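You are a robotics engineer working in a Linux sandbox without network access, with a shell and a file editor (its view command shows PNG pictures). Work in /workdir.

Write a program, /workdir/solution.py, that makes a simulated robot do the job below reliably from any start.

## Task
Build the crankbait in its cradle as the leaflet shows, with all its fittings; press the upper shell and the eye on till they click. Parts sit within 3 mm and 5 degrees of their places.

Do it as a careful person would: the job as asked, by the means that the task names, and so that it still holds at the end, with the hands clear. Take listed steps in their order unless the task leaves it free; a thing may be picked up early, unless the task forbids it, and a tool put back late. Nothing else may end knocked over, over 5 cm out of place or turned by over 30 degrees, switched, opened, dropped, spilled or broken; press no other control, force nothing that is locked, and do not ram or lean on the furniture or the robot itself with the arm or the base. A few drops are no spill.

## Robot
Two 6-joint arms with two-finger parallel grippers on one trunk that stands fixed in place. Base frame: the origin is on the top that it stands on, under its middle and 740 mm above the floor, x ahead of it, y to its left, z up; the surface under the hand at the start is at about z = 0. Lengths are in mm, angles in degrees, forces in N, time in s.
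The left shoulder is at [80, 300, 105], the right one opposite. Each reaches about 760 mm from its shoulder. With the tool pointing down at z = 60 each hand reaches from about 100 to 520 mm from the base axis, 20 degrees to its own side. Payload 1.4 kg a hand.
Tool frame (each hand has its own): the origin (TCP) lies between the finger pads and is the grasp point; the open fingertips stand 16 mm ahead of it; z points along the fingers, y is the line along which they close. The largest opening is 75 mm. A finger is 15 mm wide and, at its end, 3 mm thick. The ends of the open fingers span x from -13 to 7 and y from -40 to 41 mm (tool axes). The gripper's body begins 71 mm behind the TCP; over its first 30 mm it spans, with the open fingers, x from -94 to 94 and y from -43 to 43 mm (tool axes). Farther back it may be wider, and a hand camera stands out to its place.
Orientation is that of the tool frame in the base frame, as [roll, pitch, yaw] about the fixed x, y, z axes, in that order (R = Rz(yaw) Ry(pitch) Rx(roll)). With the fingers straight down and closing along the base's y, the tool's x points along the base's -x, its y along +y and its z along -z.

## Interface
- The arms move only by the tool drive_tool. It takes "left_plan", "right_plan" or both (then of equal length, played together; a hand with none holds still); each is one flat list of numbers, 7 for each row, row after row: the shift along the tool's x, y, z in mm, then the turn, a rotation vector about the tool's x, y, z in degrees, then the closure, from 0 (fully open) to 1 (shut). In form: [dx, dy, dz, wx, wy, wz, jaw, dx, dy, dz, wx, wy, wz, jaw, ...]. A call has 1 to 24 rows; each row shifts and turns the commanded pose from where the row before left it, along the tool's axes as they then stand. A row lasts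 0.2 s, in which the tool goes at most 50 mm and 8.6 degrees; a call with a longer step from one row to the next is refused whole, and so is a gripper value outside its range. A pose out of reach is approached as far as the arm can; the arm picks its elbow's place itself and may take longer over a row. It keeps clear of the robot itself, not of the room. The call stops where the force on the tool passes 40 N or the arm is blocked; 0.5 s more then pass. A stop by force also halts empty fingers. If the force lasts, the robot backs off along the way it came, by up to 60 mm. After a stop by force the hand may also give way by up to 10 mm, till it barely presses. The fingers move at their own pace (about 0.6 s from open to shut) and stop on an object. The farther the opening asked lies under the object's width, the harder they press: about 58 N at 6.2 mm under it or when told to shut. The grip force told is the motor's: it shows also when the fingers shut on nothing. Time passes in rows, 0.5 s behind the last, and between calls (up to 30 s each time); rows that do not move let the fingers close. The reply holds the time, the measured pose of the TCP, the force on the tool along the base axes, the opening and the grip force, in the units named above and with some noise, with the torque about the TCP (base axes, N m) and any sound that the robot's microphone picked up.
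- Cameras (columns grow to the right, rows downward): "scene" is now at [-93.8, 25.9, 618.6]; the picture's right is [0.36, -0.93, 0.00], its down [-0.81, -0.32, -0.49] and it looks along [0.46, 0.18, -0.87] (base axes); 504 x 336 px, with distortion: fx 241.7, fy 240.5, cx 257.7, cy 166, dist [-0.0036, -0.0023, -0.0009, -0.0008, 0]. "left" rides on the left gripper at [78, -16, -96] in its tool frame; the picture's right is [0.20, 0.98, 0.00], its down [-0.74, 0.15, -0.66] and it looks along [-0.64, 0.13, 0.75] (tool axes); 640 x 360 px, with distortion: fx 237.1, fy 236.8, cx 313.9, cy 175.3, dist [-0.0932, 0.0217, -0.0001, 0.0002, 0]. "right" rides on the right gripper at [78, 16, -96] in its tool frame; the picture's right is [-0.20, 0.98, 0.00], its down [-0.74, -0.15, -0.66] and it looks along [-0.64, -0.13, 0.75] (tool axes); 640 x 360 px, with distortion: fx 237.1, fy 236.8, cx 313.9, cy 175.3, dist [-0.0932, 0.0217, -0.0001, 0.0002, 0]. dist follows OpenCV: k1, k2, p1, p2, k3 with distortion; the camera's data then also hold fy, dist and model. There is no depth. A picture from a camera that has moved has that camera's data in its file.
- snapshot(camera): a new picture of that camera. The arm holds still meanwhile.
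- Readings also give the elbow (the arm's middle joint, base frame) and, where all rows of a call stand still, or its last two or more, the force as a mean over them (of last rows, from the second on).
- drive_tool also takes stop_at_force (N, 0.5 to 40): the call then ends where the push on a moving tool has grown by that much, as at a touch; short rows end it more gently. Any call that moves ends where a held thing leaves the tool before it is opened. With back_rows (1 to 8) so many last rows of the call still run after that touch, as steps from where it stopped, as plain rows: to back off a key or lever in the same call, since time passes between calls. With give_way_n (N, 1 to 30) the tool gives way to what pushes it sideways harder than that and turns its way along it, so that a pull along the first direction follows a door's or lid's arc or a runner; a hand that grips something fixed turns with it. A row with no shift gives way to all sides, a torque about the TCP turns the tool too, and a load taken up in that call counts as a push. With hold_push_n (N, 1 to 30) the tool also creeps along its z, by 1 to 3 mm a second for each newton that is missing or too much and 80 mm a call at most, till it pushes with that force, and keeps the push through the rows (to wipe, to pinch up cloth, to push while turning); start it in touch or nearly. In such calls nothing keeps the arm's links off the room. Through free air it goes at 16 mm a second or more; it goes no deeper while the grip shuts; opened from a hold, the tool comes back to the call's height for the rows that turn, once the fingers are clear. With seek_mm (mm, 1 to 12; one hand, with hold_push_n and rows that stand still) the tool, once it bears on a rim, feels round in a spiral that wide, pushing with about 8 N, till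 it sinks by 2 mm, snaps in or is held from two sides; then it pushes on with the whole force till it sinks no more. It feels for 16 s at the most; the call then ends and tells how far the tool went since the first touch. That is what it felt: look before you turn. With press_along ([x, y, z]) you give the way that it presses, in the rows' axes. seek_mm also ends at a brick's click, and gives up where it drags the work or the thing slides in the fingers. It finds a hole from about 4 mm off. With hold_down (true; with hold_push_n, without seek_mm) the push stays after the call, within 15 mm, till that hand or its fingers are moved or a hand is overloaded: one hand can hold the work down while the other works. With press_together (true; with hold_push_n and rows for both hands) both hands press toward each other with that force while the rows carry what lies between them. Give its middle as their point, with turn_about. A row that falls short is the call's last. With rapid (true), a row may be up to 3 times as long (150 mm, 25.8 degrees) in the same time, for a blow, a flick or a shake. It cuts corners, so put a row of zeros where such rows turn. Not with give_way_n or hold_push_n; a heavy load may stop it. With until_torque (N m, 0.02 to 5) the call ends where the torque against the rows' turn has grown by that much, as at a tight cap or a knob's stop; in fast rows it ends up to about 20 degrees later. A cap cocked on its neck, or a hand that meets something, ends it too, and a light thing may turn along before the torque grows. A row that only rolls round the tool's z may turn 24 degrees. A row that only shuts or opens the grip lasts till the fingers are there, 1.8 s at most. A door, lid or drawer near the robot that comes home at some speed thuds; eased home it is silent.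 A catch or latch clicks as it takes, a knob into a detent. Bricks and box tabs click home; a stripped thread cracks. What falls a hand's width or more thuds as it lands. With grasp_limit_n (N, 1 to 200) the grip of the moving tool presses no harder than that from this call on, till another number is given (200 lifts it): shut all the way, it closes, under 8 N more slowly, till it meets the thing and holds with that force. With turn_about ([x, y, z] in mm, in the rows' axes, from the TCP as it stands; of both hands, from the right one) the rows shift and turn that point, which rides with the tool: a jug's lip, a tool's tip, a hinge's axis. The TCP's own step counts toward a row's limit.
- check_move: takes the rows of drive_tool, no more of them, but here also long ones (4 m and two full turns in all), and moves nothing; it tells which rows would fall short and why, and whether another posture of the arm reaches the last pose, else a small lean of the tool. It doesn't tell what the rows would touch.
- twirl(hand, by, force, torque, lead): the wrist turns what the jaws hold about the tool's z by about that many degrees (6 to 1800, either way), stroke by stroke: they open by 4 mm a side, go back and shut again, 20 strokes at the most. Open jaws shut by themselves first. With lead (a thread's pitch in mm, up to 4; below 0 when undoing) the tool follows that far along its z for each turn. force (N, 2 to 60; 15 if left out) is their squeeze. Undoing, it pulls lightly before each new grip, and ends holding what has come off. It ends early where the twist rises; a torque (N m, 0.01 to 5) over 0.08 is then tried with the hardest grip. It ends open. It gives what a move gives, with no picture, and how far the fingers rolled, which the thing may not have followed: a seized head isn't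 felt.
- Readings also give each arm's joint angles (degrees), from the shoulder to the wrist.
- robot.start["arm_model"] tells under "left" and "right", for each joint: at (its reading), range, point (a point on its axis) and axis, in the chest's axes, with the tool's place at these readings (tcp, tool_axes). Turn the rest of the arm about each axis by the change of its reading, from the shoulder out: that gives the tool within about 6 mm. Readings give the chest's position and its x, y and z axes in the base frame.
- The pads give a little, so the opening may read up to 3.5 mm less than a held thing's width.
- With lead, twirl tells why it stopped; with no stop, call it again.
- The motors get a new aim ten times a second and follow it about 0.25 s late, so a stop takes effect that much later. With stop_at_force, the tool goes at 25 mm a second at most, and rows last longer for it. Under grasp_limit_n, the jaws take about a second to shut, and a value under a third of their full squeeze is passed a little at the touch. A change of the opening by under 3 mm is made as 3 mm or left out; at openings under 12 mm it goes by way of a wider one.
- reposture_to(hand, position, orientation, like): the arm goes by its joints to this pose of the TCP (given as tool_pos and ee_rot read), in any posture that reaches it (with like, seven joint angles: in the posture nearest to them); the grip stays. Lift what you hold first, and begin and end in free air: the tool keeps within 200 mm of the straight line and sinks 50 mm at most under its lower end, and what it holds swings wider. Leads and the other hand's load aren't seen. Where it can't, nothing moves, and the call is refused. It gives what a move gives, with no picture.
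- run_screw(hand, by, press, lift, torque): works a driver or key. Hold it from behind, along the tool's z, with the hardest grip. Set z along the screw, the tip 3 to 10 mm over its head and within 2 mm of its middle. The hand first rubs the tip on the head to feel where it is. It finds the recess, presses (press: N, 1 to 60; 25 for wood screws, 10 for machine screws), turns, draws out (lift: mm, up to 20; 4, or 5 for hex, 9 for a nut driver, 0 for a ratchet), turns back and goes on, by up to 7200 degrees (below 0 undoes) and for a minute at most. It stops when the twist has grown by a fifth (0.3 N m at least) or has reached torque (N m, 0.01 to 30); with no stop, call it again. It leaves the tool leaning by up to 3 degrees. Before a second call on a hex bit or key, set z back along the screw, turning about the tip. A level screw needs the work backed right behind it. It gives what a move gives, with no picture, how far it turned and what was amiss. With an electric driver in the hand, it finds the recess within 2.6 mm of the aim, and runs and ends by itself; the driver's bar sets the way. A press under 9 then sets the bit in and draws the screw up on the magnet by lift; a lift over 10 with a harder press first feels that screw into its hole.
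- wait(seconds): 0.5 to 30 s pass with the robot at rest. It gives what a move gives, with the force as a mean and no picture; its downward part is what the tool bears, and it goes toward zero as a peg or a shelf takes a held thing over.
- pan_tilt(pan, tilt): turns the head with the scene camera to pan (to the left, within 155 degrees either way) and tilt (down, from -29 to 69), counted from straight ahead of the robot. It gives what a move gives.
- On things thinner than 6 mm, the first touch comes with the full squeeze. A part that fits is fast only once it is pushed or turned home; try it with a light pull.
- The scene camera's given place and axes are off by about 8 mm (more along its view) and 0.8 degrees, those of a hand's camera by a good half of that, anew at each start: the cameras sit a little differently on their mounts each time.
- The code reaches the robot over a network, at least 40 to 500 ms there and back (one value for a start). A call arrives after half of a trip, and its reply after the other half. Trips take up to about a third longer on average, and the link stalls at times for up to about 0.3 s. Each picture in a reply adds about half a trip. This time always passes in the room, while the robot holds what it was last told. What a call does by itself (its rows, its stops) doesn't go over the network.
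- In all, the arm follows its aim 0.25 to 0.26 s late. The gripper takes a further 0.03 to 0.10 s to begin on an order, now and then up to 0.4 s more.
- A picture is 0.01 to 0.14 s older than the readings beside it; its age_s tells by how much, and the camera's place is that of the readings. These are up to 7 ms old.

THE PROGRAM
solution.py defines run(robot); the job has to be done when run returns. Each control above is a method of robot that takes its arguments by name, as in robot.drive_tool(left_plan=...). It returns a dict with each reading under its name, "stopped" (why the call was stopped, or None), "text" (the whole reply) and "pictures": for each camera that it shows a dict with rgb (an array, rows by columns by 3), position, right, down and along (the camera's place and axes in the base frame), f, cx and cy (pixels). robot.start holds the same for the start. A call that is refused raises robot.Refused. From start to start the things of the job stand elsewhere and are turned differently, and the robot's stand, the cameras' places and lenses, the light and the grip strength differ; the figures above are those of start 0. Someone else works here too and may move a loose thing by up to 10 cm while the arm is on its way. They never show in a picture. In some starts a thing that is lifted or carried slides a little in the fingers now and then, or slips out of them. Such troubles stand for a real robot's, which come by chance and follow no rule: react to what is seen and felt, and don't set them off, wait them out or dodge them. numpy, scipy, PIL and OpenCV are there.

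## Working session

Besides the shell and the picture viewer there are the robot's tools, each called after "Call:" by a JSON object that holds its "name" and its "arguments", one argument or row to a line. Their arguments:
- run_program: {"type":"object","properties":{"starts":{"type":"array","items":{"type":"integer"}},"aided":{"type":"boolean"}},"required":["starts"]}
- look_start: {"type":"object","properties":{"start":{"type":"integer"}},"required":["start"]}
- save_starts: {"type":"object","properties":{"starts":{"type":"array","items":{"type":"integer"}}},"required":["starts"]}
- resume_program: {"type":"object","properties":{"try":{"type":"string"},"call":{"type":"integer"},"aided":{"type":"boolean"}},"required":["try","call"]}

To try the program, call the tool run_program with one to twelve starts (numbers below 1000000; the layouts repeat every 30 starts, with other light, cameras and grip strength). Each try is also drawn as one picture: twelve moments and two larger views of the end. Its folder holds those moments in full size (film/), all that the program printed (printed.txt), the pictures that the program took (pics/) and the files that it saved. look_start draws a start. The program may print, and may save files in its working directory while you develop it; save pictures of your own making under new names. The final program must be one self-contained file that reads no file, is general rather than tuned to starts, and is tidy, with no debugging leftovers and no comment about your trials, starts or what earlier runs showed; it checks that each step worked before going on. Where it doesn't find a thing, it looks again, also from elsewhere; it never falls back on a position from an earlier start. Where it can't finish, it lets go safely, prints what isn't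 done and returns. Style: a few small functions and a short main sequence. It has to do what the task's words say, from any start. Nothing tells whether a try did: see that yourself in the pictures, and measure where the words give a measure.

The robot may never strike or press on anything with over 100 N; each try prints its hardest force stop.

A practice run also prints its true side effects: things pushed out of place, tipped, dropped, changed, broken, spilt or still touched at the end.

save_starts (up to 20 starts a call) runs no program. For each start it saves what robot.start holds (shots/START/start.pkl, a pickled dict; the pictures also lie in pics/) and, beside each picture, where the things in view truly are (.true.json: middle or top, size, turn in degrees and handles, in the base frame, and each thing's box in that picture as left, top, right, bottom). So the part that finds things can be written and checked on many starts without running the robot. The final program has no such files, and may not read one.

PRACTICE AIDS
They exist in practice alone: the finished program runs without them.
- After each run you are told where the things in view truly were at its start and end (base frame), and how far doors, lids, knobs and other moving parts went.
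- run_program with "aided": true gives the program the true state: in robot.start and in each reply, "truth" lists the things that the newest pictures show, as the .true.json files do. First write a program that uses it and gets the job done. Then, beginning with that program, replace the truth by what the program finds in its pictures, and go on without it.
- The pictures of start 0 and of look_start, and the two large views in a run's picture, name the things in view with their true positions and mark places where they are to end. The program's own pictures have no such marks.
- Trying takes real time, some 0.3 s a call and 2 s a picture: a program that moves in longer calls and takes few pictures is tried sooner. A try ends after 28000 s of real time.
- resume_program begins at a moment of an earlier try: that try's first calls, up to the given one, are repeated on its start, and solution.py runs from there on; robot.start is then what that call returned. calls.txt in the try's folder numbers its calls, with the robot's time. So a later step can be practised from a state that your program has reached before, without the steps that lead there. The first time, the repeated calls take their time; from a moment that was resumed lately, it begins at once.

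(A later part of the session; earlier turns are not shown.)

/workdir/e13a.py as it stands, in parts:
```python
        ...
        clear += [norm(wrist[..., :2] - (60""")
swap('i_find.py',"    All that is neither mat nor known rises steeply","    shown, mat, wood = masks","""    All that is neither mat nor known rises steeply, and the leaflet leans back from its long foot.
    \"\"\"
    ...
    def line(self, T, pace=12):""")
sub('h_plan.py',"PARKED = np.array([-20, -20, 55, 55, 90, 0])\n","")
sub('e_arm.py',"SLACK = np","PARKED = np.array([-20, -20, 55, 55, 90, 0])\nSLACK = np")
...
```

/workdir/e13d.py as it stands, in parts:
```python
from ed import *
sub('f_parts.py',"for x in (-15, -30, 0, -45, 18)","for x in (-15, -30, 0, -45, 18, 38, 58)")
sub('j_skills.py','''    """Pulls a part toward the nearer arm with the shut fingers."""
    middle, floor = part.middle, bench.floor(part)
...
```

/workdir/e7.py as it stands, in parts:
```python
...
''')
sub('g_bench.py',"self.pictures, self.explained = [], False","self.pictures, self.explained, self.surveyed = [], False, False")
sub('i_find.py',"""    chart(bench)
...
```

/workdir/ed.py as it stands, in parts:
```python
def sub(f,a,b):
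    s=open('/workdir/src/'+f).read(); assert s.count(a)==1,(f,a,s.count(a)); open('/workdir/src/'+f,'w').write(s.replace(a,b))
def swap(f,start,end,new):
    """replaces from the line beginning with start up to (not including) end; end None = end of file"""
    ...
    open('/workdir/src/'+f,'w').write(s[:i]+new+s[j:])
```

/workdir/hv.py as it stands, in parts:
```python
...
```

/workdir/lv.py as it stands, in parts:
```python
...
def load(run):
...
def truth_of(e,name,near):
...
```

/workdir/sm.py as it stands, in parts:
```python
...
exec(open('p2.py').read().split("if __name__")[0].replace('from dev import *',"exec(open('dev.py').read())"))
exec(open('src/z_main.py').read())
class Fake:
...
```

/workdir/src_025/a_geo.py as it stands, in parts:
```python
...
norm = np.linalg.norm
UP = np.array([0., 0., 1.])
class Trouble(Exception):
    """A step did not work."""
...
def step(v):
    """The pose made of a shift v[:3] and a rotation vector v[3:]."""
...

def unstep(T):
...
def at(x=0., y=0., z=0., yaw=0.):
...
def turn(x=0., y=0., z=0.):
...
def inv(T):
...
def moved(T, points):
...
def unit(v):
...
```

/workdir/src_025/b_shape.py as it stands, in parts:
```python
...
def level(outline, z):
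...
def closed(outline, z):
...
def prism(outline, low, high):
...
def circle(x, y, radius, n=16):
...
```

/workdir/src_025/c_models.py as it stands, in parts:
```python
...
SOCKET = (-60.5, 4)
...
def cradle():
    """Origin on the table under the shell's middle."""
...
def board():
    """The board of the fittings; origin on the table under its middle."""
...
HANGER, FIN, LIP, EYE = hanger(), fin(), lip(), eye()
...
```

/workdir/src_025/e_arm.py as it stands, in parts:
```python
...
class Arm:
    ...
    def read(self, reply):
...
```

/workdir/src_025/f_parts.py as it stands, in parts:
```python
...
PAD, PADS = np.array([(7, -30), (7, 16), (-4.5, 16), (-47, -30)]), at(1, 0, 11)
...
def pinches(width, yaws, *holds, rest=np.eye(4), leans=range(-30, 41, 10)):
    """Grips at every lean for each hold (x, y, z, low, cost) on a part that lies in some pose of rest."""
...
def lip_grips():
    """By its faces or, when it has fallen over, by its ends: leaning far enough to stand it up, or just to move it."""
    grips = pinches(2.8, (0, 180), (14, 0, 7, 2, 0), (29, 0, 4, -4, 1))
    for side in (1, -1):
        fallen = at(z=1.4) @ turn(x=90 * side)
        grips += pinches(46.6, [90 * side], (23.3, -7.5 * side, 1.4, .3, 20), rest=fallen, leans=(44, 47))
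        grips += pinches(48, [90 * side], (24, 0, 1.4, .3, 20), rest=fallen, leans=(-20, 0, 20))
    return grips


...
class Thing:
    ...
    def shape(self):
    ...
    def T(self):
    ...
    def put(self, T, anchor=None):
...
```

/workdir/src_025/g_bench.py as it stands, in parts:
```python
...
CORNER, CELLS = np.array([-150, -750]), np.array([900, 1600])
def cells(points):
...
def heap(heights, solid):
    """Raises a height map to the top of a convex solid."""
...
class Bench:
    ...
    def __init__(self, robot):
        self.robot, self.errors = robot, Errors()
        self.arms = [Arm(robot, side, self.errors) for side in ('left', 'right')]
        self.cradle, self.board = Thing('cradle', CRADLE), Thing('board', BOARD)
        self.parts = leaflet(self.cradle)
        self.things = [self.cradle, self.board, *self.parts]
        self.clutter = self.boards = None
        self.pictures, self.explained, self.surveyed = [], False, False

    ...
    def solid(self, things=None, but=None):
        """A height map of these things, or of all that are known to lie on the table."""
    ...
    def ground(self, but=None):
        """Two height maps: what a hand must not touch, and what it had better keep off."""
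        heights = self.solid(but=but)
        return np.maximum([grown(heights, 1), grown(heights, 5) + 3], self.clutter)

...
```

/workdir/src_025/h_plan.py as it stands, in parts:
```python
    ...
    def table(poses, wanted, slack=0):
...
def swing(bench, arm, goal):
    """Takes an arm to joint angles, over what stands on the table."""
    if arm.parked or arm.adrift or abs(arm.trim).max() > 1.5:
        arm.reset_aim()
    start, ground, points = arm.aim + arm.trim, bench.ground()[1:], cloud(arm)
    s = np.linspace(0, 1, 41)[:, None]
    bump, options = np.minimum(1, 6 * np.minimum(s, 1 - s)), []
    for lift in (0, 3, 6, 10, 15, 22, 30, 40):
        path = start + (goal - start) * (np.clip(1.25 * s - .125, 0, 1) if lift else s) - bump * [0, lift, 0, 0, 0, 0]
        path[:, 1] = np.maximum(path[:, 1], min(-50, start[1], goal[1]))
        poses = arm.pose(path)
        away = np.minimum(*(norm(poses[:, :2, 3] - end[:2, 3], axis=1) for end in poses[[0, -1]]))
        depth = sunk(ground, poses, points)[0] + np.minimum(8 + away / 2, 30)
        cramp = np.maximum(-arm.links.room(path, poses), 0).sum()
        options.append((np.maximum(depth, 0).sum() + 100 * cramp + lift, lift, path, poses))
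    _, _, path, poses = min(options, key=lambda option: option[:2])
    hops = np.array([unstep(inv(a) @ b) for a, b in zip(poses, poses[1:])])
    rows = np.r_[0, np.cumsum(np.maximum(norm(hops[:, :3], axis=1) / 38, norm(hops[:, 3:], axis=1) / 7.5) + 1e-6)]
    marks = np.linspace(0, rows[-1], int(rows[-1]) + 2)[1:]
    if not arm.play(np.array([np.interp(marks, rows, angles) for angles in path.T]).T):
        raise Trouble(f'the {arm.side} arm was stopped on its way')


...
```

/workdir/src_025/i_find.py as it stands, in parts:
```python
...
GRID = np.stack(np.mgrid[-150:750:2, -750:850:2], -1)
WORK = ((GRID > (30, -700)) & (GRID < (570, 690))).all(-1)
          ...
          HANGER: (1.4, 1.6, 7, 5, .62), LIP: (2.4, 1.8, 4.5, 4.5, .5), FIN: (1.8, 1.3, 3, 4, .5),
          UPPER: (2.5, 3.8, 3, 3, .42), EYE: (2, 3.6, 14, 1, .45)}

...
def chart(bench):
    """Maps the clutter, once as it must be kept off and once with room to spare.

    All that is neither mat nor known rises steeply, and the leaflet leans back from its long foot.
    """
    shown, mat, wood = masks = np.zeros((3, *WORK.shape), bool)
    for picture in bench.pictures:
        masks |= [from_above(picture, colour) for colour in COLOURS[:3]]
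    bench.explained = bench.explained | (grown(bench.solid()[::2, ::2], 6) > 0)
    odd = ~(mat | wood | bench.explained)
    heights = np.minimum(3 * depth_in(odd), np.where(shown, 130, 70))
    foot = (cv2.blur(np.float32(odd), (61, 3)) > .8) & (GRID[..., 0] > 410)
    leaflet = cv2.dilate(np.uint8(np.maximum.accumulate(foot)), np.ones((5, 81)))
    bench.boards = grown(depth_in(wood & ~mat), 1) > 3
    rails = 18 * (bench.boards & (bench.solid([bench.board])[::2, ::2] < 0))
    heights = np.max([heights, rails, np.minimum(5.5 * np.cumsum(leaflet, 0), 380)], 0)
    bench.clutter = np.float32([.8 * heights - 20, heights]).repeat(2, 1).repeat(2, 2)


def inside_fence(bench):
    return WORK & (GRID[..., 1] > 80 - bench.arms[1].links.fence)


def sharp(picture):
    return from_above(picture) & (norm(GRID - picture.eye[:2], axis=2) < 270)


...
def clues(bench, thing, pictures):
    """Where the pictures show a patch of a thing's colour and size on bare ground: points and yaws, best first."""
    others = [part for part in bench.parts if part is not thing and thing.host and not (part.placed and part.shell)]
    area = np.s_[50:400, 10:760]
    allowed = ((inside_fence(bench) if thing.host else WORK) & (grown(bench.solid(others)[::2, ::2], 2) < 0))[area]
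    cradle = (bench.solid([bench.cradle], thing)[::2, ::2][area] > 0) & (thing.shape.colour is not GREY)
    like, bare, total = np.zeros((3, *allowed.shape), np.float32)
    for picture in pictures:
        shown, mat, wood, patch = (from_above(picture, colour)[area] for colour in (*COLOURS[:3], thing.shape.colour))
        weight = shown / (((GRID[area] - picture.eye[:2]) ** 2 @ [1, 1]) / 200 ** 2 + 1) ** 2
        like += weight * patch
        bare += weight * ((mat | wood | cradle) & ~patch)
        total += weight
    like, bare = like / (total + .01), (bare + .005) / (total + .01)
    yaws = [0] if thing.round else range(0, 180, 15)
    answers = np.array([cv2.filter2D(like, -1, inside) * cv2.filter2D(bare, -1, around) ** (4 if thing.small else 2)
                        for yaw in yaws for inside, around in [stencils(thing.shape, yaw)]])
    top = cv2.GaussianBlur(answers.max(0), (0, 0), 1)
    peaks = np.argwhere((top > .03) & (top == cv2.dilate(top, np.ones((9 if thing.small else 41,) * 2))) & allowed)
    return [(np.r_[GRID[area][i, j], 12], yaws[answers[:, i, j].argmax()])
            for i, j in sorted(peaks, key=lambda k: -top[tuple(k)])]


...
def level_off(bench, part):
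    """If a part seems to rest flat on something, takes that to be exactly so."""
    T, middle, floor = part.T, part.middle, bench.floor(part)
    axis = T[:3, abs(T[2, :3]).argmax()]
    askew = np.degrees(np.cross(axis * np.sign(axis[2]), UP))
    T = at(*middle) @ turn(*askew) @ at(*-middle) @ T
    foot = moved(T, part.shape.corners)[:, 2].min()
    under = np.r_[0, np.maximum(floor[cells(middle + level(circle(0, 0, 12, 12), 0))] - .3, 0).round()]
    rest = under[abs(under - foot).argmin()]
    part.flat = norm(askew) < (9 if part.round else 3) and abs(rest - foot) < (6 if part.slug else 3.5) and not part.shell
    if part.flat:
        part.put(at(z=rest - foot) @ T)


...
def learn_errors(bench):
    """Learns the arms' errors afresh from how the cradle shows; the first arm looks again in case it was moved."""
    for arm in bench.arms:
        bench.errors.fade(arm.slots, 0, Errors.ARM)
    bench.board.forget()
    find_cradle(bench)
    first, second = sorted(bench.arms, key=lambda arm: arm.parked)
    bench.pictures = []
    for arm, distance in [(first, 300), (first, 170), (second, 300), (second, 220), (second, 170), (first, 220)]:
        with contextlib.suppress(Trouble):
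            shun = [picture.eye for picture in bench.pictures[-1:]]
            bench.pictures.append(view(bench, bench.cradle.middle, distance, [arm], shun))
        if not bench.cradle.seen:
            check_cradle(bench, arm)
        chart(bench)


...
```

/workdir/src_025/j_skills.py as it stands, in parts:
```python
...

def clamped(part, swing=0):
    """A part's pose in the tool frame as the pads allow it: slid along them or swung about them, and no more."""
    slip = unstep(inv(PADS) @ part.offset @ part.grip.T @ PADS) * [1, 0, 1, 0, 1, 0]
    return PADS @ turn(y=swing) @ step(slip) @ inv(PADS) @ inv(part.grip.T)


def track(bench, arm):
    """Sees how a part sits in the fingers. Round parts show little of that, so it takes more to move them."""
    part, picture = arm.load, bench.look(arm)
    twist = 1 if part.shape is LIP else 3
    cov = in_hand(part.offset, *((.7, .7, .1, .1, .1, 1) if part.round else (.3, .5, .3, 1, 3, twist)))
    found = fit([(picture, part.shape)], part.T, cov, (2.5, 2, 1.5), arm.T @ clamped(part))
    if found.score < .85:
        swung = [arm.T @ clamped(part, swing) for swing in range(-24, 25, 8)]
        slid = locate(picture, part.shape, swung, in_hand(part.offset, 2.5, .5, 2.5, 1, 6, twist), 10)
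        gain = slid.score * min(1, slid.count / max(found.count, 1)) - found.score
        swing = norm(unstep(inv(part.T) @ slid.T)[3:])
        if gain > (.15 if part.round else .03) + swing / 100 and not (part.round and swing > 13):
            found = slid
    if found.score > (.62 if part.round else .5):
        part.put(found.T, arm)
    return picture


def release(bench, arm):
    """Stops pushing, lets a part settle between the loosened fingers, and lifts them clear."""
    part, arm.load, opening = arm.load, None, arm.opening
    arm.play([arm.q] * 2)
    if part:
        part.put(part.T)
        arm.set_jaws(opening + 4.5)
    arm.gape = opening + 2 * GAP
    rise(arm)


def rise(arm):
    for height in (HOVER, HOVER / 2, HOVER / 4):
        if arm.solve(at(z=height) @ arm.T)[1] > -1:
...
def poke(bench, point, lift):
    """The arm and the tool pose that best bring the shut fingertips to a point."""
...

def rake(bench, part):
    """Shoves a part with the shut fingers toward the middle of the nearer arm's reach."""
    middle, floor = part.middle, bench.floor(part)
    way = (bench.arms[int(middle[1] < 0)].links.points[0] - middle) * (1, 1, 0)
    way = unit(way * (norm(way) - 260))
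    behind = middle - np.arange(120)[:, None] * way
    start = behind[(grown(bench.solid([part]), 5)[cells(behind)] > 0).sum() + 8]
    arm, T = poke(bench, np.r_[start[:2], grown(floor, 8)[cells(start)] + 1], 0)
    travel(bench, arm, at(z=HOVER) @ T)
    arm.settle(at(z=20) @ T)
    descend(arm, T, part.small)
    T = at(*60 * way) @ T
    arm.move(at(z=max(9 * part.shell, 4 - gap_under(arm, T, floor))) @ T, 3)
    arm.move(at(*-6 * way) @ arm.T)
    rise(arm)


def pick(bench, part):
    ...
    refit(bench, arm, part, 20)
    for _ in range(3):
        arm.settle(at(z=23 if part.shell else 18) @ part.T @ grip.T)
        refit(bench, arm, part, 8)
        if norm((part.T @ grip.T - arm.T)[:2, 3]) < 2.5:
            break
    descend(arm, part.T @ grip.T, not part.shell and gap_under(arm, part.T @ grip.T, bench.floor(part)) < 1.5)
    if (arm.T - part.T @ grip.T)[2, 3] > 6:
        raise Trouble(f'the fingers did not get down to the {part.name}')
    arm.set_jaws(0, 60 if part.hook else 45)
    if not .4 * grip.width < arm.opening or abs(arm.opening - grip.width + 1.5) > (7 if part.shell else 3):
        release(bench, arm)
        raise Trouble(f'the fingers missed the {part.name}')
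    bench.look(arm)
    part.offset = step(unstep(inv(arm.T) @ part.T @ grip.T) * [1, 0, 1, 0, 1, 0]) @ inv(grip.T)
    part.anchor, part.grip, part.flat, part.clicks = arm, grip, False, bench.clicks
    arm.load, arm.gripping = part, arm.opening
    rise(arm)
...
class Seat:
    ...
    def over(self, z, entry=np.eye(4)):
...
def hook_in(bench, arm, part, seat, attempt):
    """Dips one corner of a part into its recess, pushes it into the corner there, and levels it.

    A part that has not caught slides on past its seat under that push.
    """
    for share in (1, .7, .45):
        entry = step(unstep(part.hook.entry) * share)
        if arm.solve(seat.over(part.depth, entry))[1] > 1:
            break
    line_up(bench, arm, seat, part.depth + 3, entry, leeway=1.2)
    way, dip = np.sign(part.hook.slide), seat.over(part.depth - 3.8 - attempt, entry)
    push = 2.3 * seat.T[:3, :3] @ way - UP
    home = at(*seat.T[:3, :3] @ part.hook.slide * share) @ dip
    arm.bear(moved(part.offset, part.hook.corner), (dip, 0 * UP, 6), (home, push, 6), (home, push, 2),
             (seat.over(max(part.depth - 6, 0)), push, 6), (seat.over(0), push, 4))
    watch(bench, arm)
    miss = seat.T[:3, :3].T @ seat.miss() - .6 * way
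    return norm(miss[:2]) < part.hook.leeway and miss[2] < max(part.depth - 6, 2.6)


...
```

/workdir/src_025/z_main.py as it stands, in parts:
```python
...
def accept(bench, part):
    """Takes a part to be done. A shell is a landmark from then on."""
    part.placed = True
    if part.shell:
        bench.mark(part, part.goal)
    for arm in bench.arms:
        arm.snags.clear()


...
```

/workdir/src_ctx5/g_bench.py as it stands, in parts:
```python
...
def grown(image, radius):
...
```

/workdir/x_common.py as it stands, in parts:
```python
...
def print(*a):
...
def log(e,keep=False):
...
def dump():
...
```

View /workdir/v/a.png

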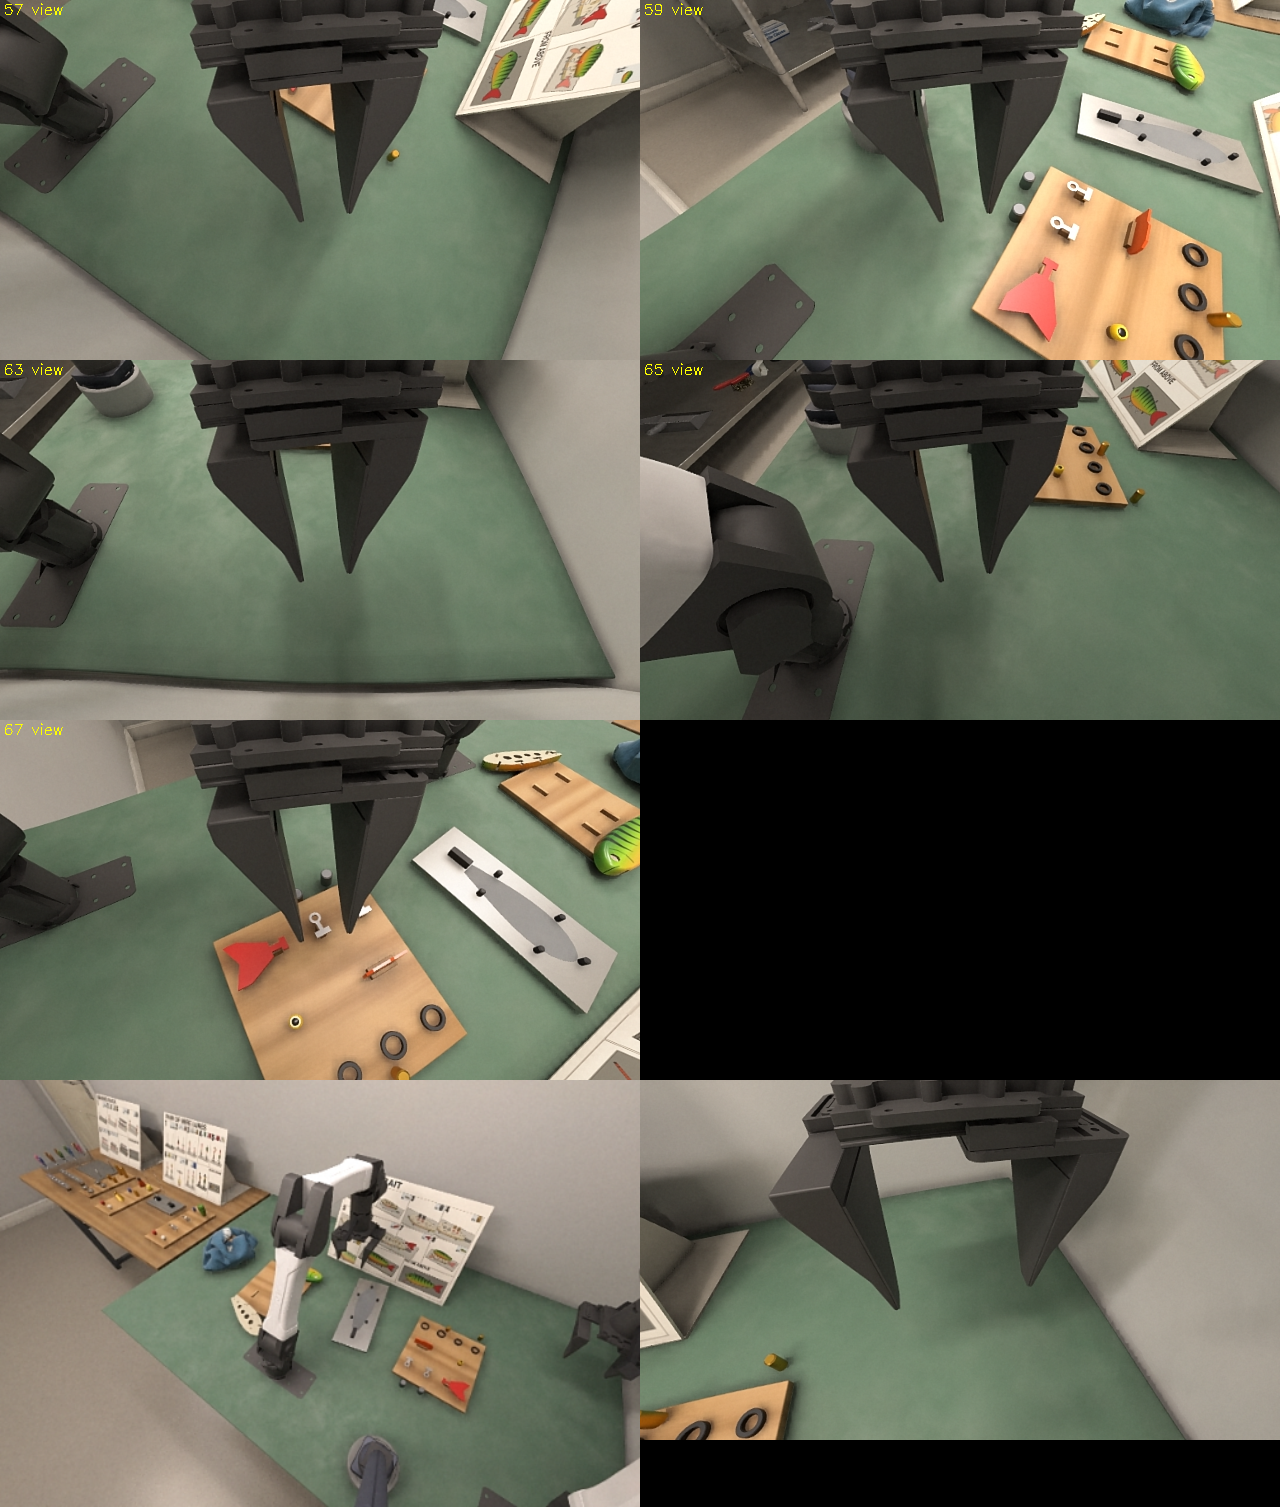

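```bash
cd /workdir; python lv.py 025_start40 516 752 | cut -c1-150 | awk '{$2="";print}' | sed 's/<advance//g; s/<find//' | head -125
```

```text
>>  True (0, 0)
#519  refit<pick l tip [315.6 -78.3 62.2] o24.1 F-0.9 cbu fit [312.7 -79.1 18. ] y46.4 t0.0 s0.89 n96 true [316, -85, 22] y-90 t0
#521  refit<pick l tip [309.8 -81.5 40.1] o24.1 F0.1 cbu fit [312.8 -78.8 18. ] y46.0 t0.0 s0.93 n96 true [316, -85, 22] y-90 t0
#526  pick l tip [310.8 -81.4 20.5] o10.4 F-0.1 cbu
#528  track<pick l tip [312.8 -83.5 56.4] o10.4 F-1.0 cbu fit [314.5 -82. 56. ] y45.4 t1.8 s0.80 n56 true [318, -87, 58] y-90 t1
#530  track<hover<insert l tip [392.6 218.7 70.2] o10.4 F0.2 cu fit [390.3 214.3 65.9] y-120.7 t3.6 s0.64 n54 true [399, 209, 72] y103 t1
#532  watch<line_up<work_in l tip [395.2 223.7 44.9] o10.4 F0.0 cu
#534  watch<line_up<work_in l tip [393.2 225.6 44. ] o10.4 F-0.5 clu
#537  watch<work_in<g l tip [394.3 225.4 39.3] o10.4 F-1.8 clu
>>  True [-0.3 1. 2.8] q [ 27. 14. 107. 55. 101. -97.]
#542  view<seated<g l tip [400.9 219.5 77. ] o22.7 F-0.2 cbu
#544  view<seated<g l tip [399.7 233.2 73.2] o22.7 F-1.3 cu fit [392.1 223.5 38.2] y-168.2 t21.7 s0.66 n198 true [401, 214, 41] y107 t24
#547  view<seated<g l tip [431. 160.2 58.1] o22.7 F0.4 cu fit [392.2 223.6 38.1] y-168.1 t23.9 s0.62 n284 true [401, 214, 41] y107 t24
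>>  False
#549  view<examine l tip [376.7 198.6 98.8] o22.7 F0.4 cbu fit [394.3 221.1 55.6] y144.8 t82.2 s0.68 n106 true [401, 214, 41] y107 t24
#551  view<examine l tip [394.2 230. 81.8] o22.7 F0.9 cu fit [396.4 215.9 44.4] y135.8 t85.9 s0.24 n106 true [401, 214, 41] y107 t24
#553  view<seated<g l tip [399.9 239.3 73.4] o22.7 F-0.8 cu
#555  view<seated<g l tip [393.1 222.5 98. ] o22.7 F-0.8 cb fit [392.7 222.3 38. ] y-167.6 t19.1 s0.59 n198 true [401, 214, 41] y107 t24
#557  view<seated<g l tip [373.5 155.7 67.5] o22.7 F0.2 cbu fit [393. 222.6 38.1] y-168.5 t22.9 s0.57 n294 true [401, 214, 41] y107 t24
>>  False
#560  refit<pick l tip [392.7 212.4 79.6] o22.7 F-2.0 c fit [391.9 225.5 35.7] y74.5 t27.5 s0.80 n78 true [401, 214, 41] y107 t24
#562  refit<pick l tip [391. 220.2 56.4] o22.7 F-1.4 cu fit [391.5 225.3 36.3] y74.5 t26.8 s0.77 n81 true [401, 214, 41] y107 t24
#565  pick l tip [390.9 219.4 40.3] o10.8 F1.2 cu
#567  track<pick l tip [394.6 218.8 76.8] o10.8 F-0.5 clu fit [395.5 223.4 72.7] y74.9 t20.6 s0.70 n57 true [405, 213, 77] y107 t21
#570  track<hover<insert l tip [394.8 226. 82.3] o10.8 F1.7 cu fit [394.6 225. 78.2] y-120.2 t11.8 s0.72 n57 true [403, 216, 82] y-90 t6
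#572  watch<line_up<work_in l tip [394.6 223.2 47.7] o10.8 F-0.6 cu
#574  watch<line_up<work_in l tip [394.1 224.2 48.9] o10.8 F-0.9 cu
#576  watch<line_up<work_in l tip [395. 223.6 48.2] o10.8 F-0.4 cu
#578  watch<line_up<work_in l tip [393.2 224.1 49.3] o10.8 F-0.9 cu
#581  watch<work_in<g l tip [393.5 224.5 42.1] o10.8 F0.3 cu
>>  True [-0.2 -0.1 1.8] q [ 32. 15. 109. 53. 111. -92.]
#587  view<seated<g l tip [398. 239. 73.7] o22.7 F-2.6 cu
#589  view<seated<g l tip [392.9 223.1 96.8] o22.7 F-1.3 cb fit [391.9 222.6 38.3] y-166.8 t6.9 s0.69 n198 true [402, 215, 42] y-90 t10
#591  view<seated<g l tip [373.9 155.6 65. ] o22.7 F0.4 cbu fit [392.6 222.5 38.3] y-166.8 t8.9 s0.67 n300 true [402, 215, 42] y-90 t10
>>  False
#593  view<examine l tip [399.1 231. 74.2] o22.7 F-0.4 cu fit [390.1 221.6 39. ] y27.8 t89.8 s0.59 n54 true [402, 215, 42] y-90 t10
#595  view<examine l tip [395.4 225.2 105.6] o22.7 F0.4 cbu fit [385.8 215.6 49. ] y48.5 t87.6 s0.24 n106 true [402, 215, 42] y-90 t10
#597  view<seated<g l tip [398.5 234.2 77.3] o22.7 F0.7 cu
#599  view<seated<g l tip [395.4 222.1 97.8] o22.7 F-0.5 cb fit [392.1 222.4 38.2] y-166.0 t5.8 s0.71 n192 true [402, 215, 42] y-90 t10
#601  view<seated<g l tip [373.1 153.7 65.4] o22.7 F0.8 cbu fit [392.5 222.5 38.1] y-166.7 t8.4 s0.63 n300 true [402, 215, 42] y-90 t10
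>>  False
#604  refit<pick l tip [396.5 215.8 80. ] o22.7 F0.0 c fit [391.4 223.3 38. ] y104.5 t11.0 s0.80 n96 true [402, 215, 42] y-90 t10
#606  refit<pick l tip [393.3 219.2 59.4] o22.7 F-0.2 cl fit [390.8 223.6 36.9] y104.6 t12.9 s0.90 n96 true [402, 215, 42] y-90 t10
#610  pick l tip [391.7 219.3 40.2] o10.4 F0.2 cu
#612  track<pick l tip [391.9 219.6 75. ] o10.4 F-0.5 cu fit [392. 219.8 73.5] y104.7 t2.6 s0.66 n57 true [402, 212, 77] y-97 t1
#615  track<hover<insert l tip [393.3 222.2 79. ] o10.4 F0.9 c fit [393.7 223. 77.9] y-122.3 t18.3 s0.74 n62 true [402, 214, 81] y36 t12
#618  watch<line_up<work_in l tip [393.8 219.8 43.7] o10.4 F0.3 cu
#620  watch<line_up<work_in l tip [392.8 223.1 45.4] o10.4 F0.1 cu
#622  watch<line_up<work_in l tip [393.3 225.5 45.4] o10.4 F-0.5 cu
#624  watch<line_up<work_in l tip [393.5 224. 45.4] o10.4 F0.2 cu
#627  watch<work_in<g l tip [393.8 225.2 41.5] o10.4 F1.3 cu
>>  True [-1.1 -0.4 3.3] q [ 32. 15. 109. 52. 112. -92.]
#632  view<seated<g l tip [399.6 218.4 73.3] o22.3 F-0.8 bu
#634  view<seated<g l tip [400. 232.8 71.3] o22.3 F-1.5 cu fit [392.4 223.1 37.1] y-167.0 t18.3 s0.66 n198 true [402, 214, 41] y40 t23
#636  view<seated<g l tip [395.7 253. 91.3] o22.3 F0.3 cu fit [392.5 223.1 37.3] y-167.7 t19.8 s0.67 n294 true [402, 214, 41] y40 t23
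>>  False
#638  view<examine l tip [393.7 246.9 92.7] o22.3 F0.1 cu fit [397.1 217.3 60.1] y-27.8 t97.6 s0.77 n74 true [402, 214, 41] y40 t23
#640  view<examine l tip [400.4 217.4 80.5] o22.3 F1.8 bu fit [397.1 226.6 45.6] y-32.7 t99.8 s0.20 n106 true [402, 214, 41] y40 t23
#642  view<seated<g l tip [398.6 231.3 71. ] o22.3 F-1.1 cu
#644  view<seated<g l tip [405.7 219.9 69.5] o22.3 F0.9 cbu fit [392.2 222.9 38. ] y-168.6 t20.9 s0.62 n198 true [402, 214, 41] y40 t23
#646  view<seated<g l tip [391.1 222. 95.7] o22.3 F-0.2 cu fit [392.1 222.9 37.9] y-168.3 t20.5 s0.61 n300 true [402, 214, 41] y40 t23
>>  False
#649  refit<pick l tip [385.6 213.6 80.1] o22.3 F-0.3 clu fit [392.1 238.3 41.6] y55.7 t15.9 s0.31 n96 true [402, 214, 41] y40 t23
#651  view<examine l tip [398.3 234.3 70.3] o22.3 F0.2 cu fit [342.3 217. 52.9] y-70.9 t91.8 s0.31 n74 true [402, 214, 41] y40 t23
#653  view<examine l tip [407. 220. 72.] o22.3 F-0.5 cbu fit [386.5 220.1 44.6] y39.7 t89.4 s0.65 n74 true [402, 214, 41] y40 t23
#655  view<examine l tip [394.3 222.2 98.2] o22.3 F-0.4 cu fit [382.8 228.3 45.1] y-105.1 t90.2 s0.02 n106 true [402, 214, 41] y40 t23
#657  view<seated<g l tip [404.2 210.4 80.2] o22.3 F1.7 bu
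#659  view<seated<g l tip [399.9 232.3 71.8] o22.3 F1.2 cu fit [392.3 223.3 37.3] y-167.7 t19.2 s0.67 n198 true [402, 214, 41] y40 t23
#662  view<seated<g l tip [395.5 227.8 94. ] o22.3 F-1.3 cu fit [392.3 223.2 37.5] y-167.4 t19.9 s0.59 n304 true [402, 214, 41] y40 t23
>>  False
#666  refit<pick l tip [389.9 212.1 79.9] o22.3 F1.3 cl fit [393. 238.2 41.1] y70.4 t15.1 s0.32 n96 true [402, 214, 41] y40 t23
#668  view<examine l tip [397.9 236.3 74.9] o22.3 F-0.3 cu fit [338.7 217.8 51.1] y-83.0 t91.0 s0.28 n74 true [402, 214, 41] y40 t23
#670  view<examine l tip [404.5 218.6 71.5] o22.3 F0.5 cbu fit [386.1 220.2 45. ] y175.0 t90.4 s0.65 n74 true [402, 214, 41] y40 t23
#672  view<examine l tip [394.4 220.9 95.3] o22.3 F-0.9 cu fit [382.5 227.9 45.7] y-140.7 t93.1 s0.05 n106 true [402, 214, 41] y40 t23
#674  view<seated<g l tip [402.8 210.8 76.7] o22.3 F0.5 bu
#676  view<seated<g l tip [389. 210.6 97.3] o22.3 F-0.9 cl fit [391.8 223.3 37.4] y-167.5 t18.5 s0.69 n198 true [402, 214, 41] y40 t23
#679  view<seated<g l tip [394. 222. 101.5] o22.3 F1.4 cu fit [391.6 223.4 37.5] y-167.3 t19.2 s0.63 n300 true [402, 214, 41] y40 t23
>>  False
#682  refit<pick l tip [387.5 216.6 79.1] o22.3 F0.6 c fit [392.2 237.8 42.3] y54.4 t11.8 s0.36 n96 true [402, 214, 41] y40 t23
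#684  view<examine l tip [395.7 246.6 64.3] o22.3 F-0.3 cu fit [391.4 223.9 34.8] y54.9 t18.2 s0.95 n80 true [402, 214, 41] y40 t23
#686  view<examine l tip [403.6 216.5 68.3] o22.3 F0.9 cbu fit [392.3 222.8 37.4] y50.9 t18.5 s0.60 n102 true [402, 214, 41] y40 t23
#688  view<seated<g l tip [404.1 214.5 68.3] o22.3 F0.6 cbu
#690  view<seated<g l tip [400.5 231.2 72. ] o22.3 F-1.9 cu fit [392.4 222.9 37.9] y-169.1 t19.3 s0.60 n198 true [402, 214, 41] y40 t23
#693  view<seated<g l tip [393.9 222. 95.6] o22.3 F-0.3 cu fit [392.5 222.7 37.8] y-168.0 t18.3 s0.60 n300 true [402, 214, 41] y40 t23
>>  False
#697  refit<pick l tip [390.5 213.8 80.6] o22.3 F0.5 c fit [391.8 224.6 36.8] y82.9 t25.5 s0.81 n80 true [402, 214, 41] y40 t23
#700  refit<pick l tip [392. 219.3 57.8] o22.3 F0.6 clu fit [391.4 224.6 37. ] y82.5 t26.1 s0.73 n87 true [402, 214, 41] y40 t23
#706  view<examine l tip [394.1 247.2 69. ] o18.7 F-0.1 cu fit [390. 215.4 49.7] y-57.7 t94.4 s0.72 n74 true [398, 213, 41] y17 t26
#708  view<examine l tip [397.4 216.2 94. ] o18.7 F0.8 bu fit [388.3 217.2 38.3] y-61.7 t96.5 s0.35 n62 true [398, 213, 41] y17 t26
#710  view<seated<g l tip [398.2 231.2 71.8] o18.7 F-1.5 cu
#712  view<seated<g l tip [391.5 222.5 100. ] o18.7 F-1.6 cb fit [387.3 221.3 37.8] y-166.0 t18.0 s0.59 n204 true [398, 213, 41] y17 t26
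#714  view<seated<g l tip [428.8 160.8 60.5] o18.7 F0.3 cu fit [386.9 221.7 38. ] y-163.8 t23.3 s0.60 n300 true [398, 213, 41] y17 t26
>>  False
#717  refit<pick l tip [390.8 219.5 79.2] o23.8 F-1.0 cu fit [388.2 222.4 36.2] y-5.0 t21.2 s0.61 n102 true [398, 213, 41] y17 t26
#719  refit<pick l tip [388.9 221.7 56.8] o23.8 F1.0 cu fit [389.1 222.5 34.8] y-4.9 t20.7 s0.66 n82 true [398, 213, 41] y17 t26
#722  pick l tip [389. 219.5 41.3] o10.8 F4.4 cu
#724  track<pick l tip [389.1 219.6 75.7] o10.8 F-1.0 cu fit [389.8 220.2 74.5] y-3.3 t28.1 s0.61 n65 true [401, 211, 79] y15 t39
#726  track<hover<insert l tip [389. 221.3 75.9] o10.8 F1.0 cb fit [389. 219.3 74.3] y-105.4 t1.1 s0.60 n62 true [399, 213, 80] y-92 t44
#728  watch<line_up<work_in l tip [392.1 222.9 49.8] o10.8 F-0.1 cbu
#730  watch<line_up<work_in l tip [390. 223.5 49.7] o10.8 F-0.7 cbu
#732  watch<line_up<work_in l tip [389.9 223.8 47.4] o10.8 F-0.1 cbu
#734  watch<line_up<work_in l tip [393. 223.2 49. ] o10.8 F-0.2 cbu
#737  watch<work_in<g l tip [391.7 222.5 42.7] o10.8 F-0.2 cbu
>>  True [0.8 0.6 2. ] q [ 16. 16. 100. 61. 80. -92.]
#742  view<seated<g l tip [392.5 235. 76.1] o22.7 F-1.6 cu
#744  view<seated<g l tip [390.2 224.5 99.2] o22.7 F-2.1 cb fit [390.5 220.4 37.6] y-165.3 t4.6 s0.67 n192 true [400, 213, 41] y-89 t0
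>>  True
#747  hover<press<g l tip [385.7 216.2 82.7] o0.0 F-2.2 cbu
#749  press<g<<genexpr> l tip [384.2 222.9 51.1] o0.0 F0.2 cu
>>  True (0, 0)
```

```bash
cd /workdir; cat > t5.py <<'E'
from hv import *
np.set_printoptions(precision=1)
out=[]
for d in sorted(glob.glob('runs/02[3-5]_start*')):
    if not os.path.exists(d+'/log.pkl'): continue
    run=d.split('/')[1]; L=load(run); off0=None; sc=[]; line=''
    for e in L:
        if e['tag']!='eye': continue
        if e['kind']=='look':
            e['run']=run; out.append(e)
            if e['where'].startswith('track<pick'): off0=inv(e['tool'])@e['T']['eye']; sc=[]
            if e['where'].startswith('track'): sc+=[max(f[2] for f in e['fits'] if f[0]==['EYE'])]
            if e['where'].split('<')[1].startswith('work_in') and off0 is not None:
                t=truth_of(e,'eye',e['T']['eye'][:3,3]); c=[x for x in e['truth'] if x['name']=='lure cradle']
                if not t or not c: continue
                C=at(*c[0]['centre'][:2],0,c[0]['yaw'])@at(-12,0,24); S=e['T']['upper shell']; g=np.r_[SOCKET,14]
                tm=moved(inv(C),t['centre'])-g; b=moved(inv(S)@e['T']['eye'],[0,0,4])-g; b0=moved(inv(S)@e['tool']@off0,[0,0,4])-g
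                print('\n'+run[1:3],run[9:],e['n'],'true',tm,t['tilt'],'tracked',b,'pickonly',b0,np.round(sc,2).tolist(),end=' ')
        elif e['kind']=='note' and e['text'].startswith(('seated','press')): print(e['text'][:3]+e['text'].split()[1][0],end=' ')
pickle.dump(out,open('eye.pkl','wb'))
E
python t5.py | cut -c1-170
```

```text
seaT preF seaT preT seaT preF seaT preT 
25 30 562 true [0.3 1.8 4. ] 1 tracked [0.3 0.3 3.6] pickonly [0.2 0.4 3.6] [0.91, 0.68] seaT preT 
25 31 489 true [ 0.5 -0.6  3. ] 0 tracked [ 0.4 -0.   2.7] pickonly [ 0.4 -0.1  2.7] [0.91, 0.75] seaT preT 
25 32 601 true [4.  0.4 8. ] 1 tracked [-0.8 -0.   5.8] pickonly [0.1 0.9 5.1] [0.86, 0.58] seaF 
25 32 637 true [ 0.5 -1.4  4. ] 1 tracked [ 0.5 -0.2  3.5] pickonly [ 0.5 -0.2  3.5] [0.73, 0.69] seaT preT 
25 33 472 true [ 0.1 -1.   3. ] 0 tracked [0.6 0.3 2.7] pickonly [0.6 0.4 2.6] [0.9, 0.77] seaT preT 
25 40 537 true [-1.8 -3.8  5. ] 1 tracked [-0.9  0.5  2.8] pickonly [-0.8  0.5  2.8] [0.8, 0.64] seaF seaF 
25 40 581 true [-1.6 -2.8  4. ] 7 tracked [-0.  -0.2  1.8] pickonly [-0.  -0.2  1.8] [0.7, 0.72] seaF seaF 
25 40 627 true [-3.  -4.6  5. ] 14 tracked [-0.5 -1.   3.3] pickonly [-0.5 -1.   3.3] [0.66, 0.74] seaF seaF seaF seaF seaF seaF 
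25 40 737 true [-0.7 -3.   9. ] 43 tracked [-0.1  1.   2. ] pickonly [-0.1  1.   2. ] [0.61, 0.6] seaT preT 
25 41 454 true [ 0.5 -1.   3. ] 0 tracked [ 0.4 -0.2  3.2] pickonly [ 0.5 -0.1  3.2] [0.94, 0.97] seaT preT 
25 54 431 true [-0.6 -1.6  3. ] 0 tracked [0.9 0.4 2.7] pickonly [0.9 0.5 2.7] [0.9, 0.5] seaT preT 
25 56 437 true [-0.2 -0.3  3. ] 0 tracked [ 0.8 -0.4  2.3] pickonly [ 0.6 -0.3  2.3] [0.64, 0.63] seaT preT 
```

```bash
cd /workdir; cat > e14.py <<'E'
from ed import *
# track
swap('j_skills.py','def clamped(part, swing=0):','def track(bench, arm):','''def slip(part, offset):
    """How a part at an offset from the tool has moved between the pads since they closed."""
    return unstep(inv(PADS) @ offset @ part.grip.T @ PADS)


def clamped(part, swing=0):
    """A part's pose in the tool frame as the pads allow it: slid along them or swung about them, and no more."""
    return PADS @ turn(y=swing) @ step(slip(part, part.offset) * [1, 0, 1, 0, 1, 0]) @ inv(PADS) @ inv(part.grip.T)


''')
sub('j_skills.py','''        if gain > (.15 if part.round else .03) + swing / 100 and not (part.round and swing > 13):
''','''        possible = swing < 13 if part.round else abs(slip(part, inv(arm.T) @ slid.T)[[3, 5]]).max() < 2.7 * twist
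        if possible and gain > (.15 if part.round else .03) + swing / 100:
''')
# hook_in
sub('j_skills.py','''(dip, 0 * UP, 6), (home, push, 6), (home, push, 2),
             (seat.over(max(part.depth - 6, 0)), push, 6), (seat.over(0), push, 4))''','''(dip, 0 * UP, 5), (home, push, 6), (home, push, 2),
             (seat.over(max(part.depth - 6, 0)), push, 5), (seat.over(0), push, 3), (seat.over(0), push - 2 * UP, 3))''')
sub('j_skills.py','max(part.depth - 6, 2.6)','max(part.depth - 6, 3.8)')
# tries
sub('z_main.py','''    part.placed = True
''','''    part.placed, part.tries = True, 0
''')
sub('z_main.py','''    for arm in bench.arms:
        arm.snags.clear()
''','''    bench.bumps[:] = -1
    for arm in bench.arms:
        arm.snags.clear()
''')
# bumps
sub('g_bench.py','''        self.clutter = self.boards = None
''','''        self.clutter, self.boards, self.bumps = None, None, np.full(CELLS, -1, np.float32)
''')
sub('g_bench.py','''        heights = self.solid(but=but)
        return np.maximum([''','''        heights = np.maximum(self.solid(but=but), self.bumps)
        return np.maximum([''')
sub('j_skills.py','''> 6:
        raise Trouble(f'the fingers did not get down''','''> 6:
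        for x, y, z in moved(arm.T, [(1, side * arm.opening / 2, 16) for side in (1, -1)]) if part.shell else ():
            heap(bench.bumps, prism(circle(x, y, 7), -1, z + 3))
        raise Trouble(f'the fingers did not get down''')
sub('j_skills.py','''    rise(arm)
    track(bench, arm)


class Seat''','''    height = part.middle[2]
    rise(arm)
    if part.middle[2] < height + 5:
        release(bench, arm)
        raise Trouble(f'the {part.name} does not come up')
    track(bench, arm)


class Seat''')
# rake
swap('j_skills.py','def rake(bench, part):','    arm, T = poke(bench, np.r_[start[:2]','''def rake(bench, part):
    """Shoves a part with the shut fingers over free ground, if it can be toward the middle of the nearer arm's reach."""
    middle, floor, body = part.middle, bench.floor(part), grown(bench.solid([part]), 5)
    inward = (bench.arms[int(middle[1] < 0)].links.points[0] - middle) * (1, 1, 0)
    corners, options = moved(part.T, part.shape.corners), []
    higher = np.maximum(floor, bench.bumps) > corners[:, 2].min() + 7
    for yaw in range(-165, 181, 15):
        way = moved(turn(z=yaw), unit(inward * (norm(inward) - 260)))
        behind = middle - np.arange(120)[:, None] * way
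        start = behind[(body[cells(behind)] > 0).sum() + 8]
        swept = [start + level(circle(0, 0, 9), 0), corners + 20 * way, corners + 45 * way]
        options.append((sum(higher[cells(points)].mean() for points in swept) + abs(yaw) / 900, start, way))
    _, start, way = min(options, key=lambda option: option[0])
''')
# chart
sub('i_find.py','''    rails = 18 * (bench.boards & (bench.solid([bench.board])[::2, ::2] < 0))
    heights = np.max([heights, rails, np.minimum(5.5 * np.cumsum(leaflet, 0), 380)], 0)
    bench.clutter = np.float32([.8 * heights - 20, heights]).repeat(2, 1).repeat(2, 2)
''','''    shell_board = bench.boards & (grown(bench.solid([bench.board])[::2, ::2], 4) < 0)
    heights = np.maximum(heights, np.minimum(5.5 * np.cumsum(leaflet, 0), 380))
    bench.clutter = np.maximum([.8 * heights - 20, heights], np.where(shell_board, [[[10]], [[18]]], -1))
    bench.clutter = np.float32(bench.clutter).repeat(2, 1).repeat(2, 2)
''')
swap('i_find.py','def inside_fence(bench):','def sharp(','''def station(bench, part=None):
    """The zone that belongs to this job, or to a part of it; other work may lie farther along the table."""
    zone = WORK & (GRID[..., 1] > 80 - bench.arms[1].links.fence)
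    if bench.cradle.known:
        zone &= GRID[..., 1] < bench.cradle.T[1, 3] + 540
    if part and part.small and not part.grip and bench.board.known:
        zone &= norm(GRID - bench.board.T[:2, 3], axis=2) < 320
    return zone


''')
sub('i_find.py','(inside_fence(bench) if thing.host else WORK)','(station(bench, thing) if thing.host else WORK)')
s=open('src/i_find.py').read().replace('inside_fence','station'); open('src/i_find.py','w').write(s)
sub('i_find.py','''    part.flat = norm(askew) < (9 if part.round else 3) and abs(rest - foot) < (6 if part.slug else 3.5) and not part.shell
    if part.flat:
        part.put(at(z=rest - foot) @ T)
''','''    even = norm(askew) < (9 if part.round or part.shape is LIP else 3)
    part.flat = False
    if even and abs(rest - foot) < (6 if part.slug or part.shell else 3.5):
        part.put(at(z=rest - foot) @ T)
        part.flat = not part.shell
''')
sub('i_find.py','EYE: (2, 3.6, 14, 1, .45)','EYE: (3, 4.8, 28, 1, .45)')
sub('f_parts.py','pinches(46.6, [90 * side], (23.3, -7.5 * side, 1.4, .3, 20)','pinches(48, [90 * side], (24, -1.5 * side, 1.4, .3, 20)')
sub('h_plan.py','''    rows = np.r_[0, np.cumsum(np.maximum(norm(hops[:, :3], axis=1) / 38, norm(hops[:, 3:], axis=1) / 7.5) + 1e-6)]
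''','''    pace = [norm(hops[:, :3], axis=1) / 38, norm(hops[:, 3:], axis=1) / 7.5, abs(np.diff(path[:, 0])) / 7]
    rows = np.r_[0, np.cumsum(np.max(pace, 0) + 1e-6)]
''')
E
python e14.py && ./mk.sh x8.py && (time python sm.py 13 2>&1 | tail -15 | cut -c1-200); cat sm.py | head -60
```

```text
lower shell; lower shell; lower shell; weight 1; rp0.0 weight 1; weight 2; weight 2; rattle 1; rattle 1; lower shell; rattle 1; rattle 1; rattle 2; rattle 2; rattle 2; hanger 1; hanger 1; hanger 2; rp
 13 280 fence 485 parked room 12.742018684132464 [ 305.47 -389.26  544.33]
"""smoke test with a perfect kinematic robot and no pictures"""
exec(open('p2.py').read().split("if __name__")[0].replace('from dev import *',"exec(open('dev.py').read())"))
exec(open('src/z_main.py').read())
class Fake:
    Refused=type('Refused',(Exception,),{})
    def __init__(s,st):
        s.start=pickle.load(open(f'shots/{st}/start.pkl','rb')); s.T={}; s.o={'left':75,'right':75}; s.n=0; s.b=None; s.snap=False
        for a in('left','right'):
            T=at(*s.start[a+'_tool_pos']); T[:3,:3]=Rotation.from_euler('xyz',s.start[a+'_ee_rot'],degrees=True).as_matrix(); s.T[a]=T
    def reply(s):
        r=dict(stopped=None,text='heard: snap' if s.snap else ''); s.snap=False; s.n+=1
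        for a,arm in zip(('left','right'),s.b.arms):
            T=s.T[a]; r.update({a+'_tool_pos':T[:3,3],a+'_ee_rot':Rotation.from_matrix(T[:3,:3]).as_euler('xyz',degrees=True),a+'_opening':s.o[a],a+'_contact_force':[0,0,0],a+'_joint angles':np.insert(arm.links.solve(T)[0],2,0)})
        return r
    def drive_tool(s,**k):
        a='left' if 'left_plan' in k else 'right'; rows=np.reshape(k[a+'_plan'],(-1,7)); assert len(rows)<=24 and norm(rows[:,:3],axis=1).max()<50 and norm(rows[:,3:6],axis=1).max()<8.6
        for r in rows: s.T[a]=s.T[a]@step(r[:6])
        f=sys._getframe(1); names=[]
        while f: 
            names.append(f.f_code.co_name)
            if f.f_code.co_name=='pick': g=f.f_locals.get('grip')
            f=f.f_back
        if rows[-1,6]<1: s.o[a]=75*(1-rows[-1,6])
        elif 'set_jaws' in names: s.o[a]=g.width-1.2 if 'pick' in names else 0
        if 'press' in names and 'bear' in names: s.snap=rng.random()<.3
        if 'bear' in names: s.T[a]=s.b.arms[a=='right'].links.pose(s.b.arms[a=='right'].solve(sys._getframe(2).f_locals['stages'][-1][0])[0]); s.fix=a
        r=s.reply()
        if 'bear' in names: r['stopped']='x'
        return r
    def reposture_to(s,hand,position,orientation,like):
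        T=at(*position); T[:3,:3]=Rotation.from_euler('xyz',orientation,degrees=True).as_matrix(); print('rp%.1f'%norm(T[:3,3]-s.T[hand][:3,3]),end=' '); s.T[hand]=T; return s.reply()
rng=np.random.default_rng(0)
class Pic: pass
def look(b,arm):
    p=Pic(); p.eye=(arm.T@arm.mount)[:3,3]; p.arm=arm; b.cradle.seen=True; return p
Bench.look=look; track=lambda b,a: b.look(a); refit=lambda *a: None; seated=lambda b,p: True
def find(b,p): view(b,p.middle,150)
_w=work_in
def work_in(b,a,p,s): return _w(b,a,p,s) and rng.random()<.6
_adv=advance
def advance(b,p): print(p.name,end='; ',flush=True); _adv(b,p)
for st in map(int,sys.argv[1:]):
    R=Fake(st); b=Bench(R); R.b=b; set_truth(b,[t for v in layout(st).values() for t in v]); b.surveyed=True; b.arms[1].links.fence=max(FENCE,330-b.board.T[1,3])
    for p in b.parts:
        p.flat=p.on_board is not None
        if not p.known: p.put(at(200,-20,0))
    assemble(b); withdraw(b); print('\n',st,R.n,'fence',b.arms[1].links.fence,'parked room',b.arms[1].links.room(PARKED,b.arms[1].links.pose(PARKED)),b.arms[1].links.pose(PARKED)[:3,3])
real	0m59.007s
user	1m9.159s
sys	0m0.592s
```

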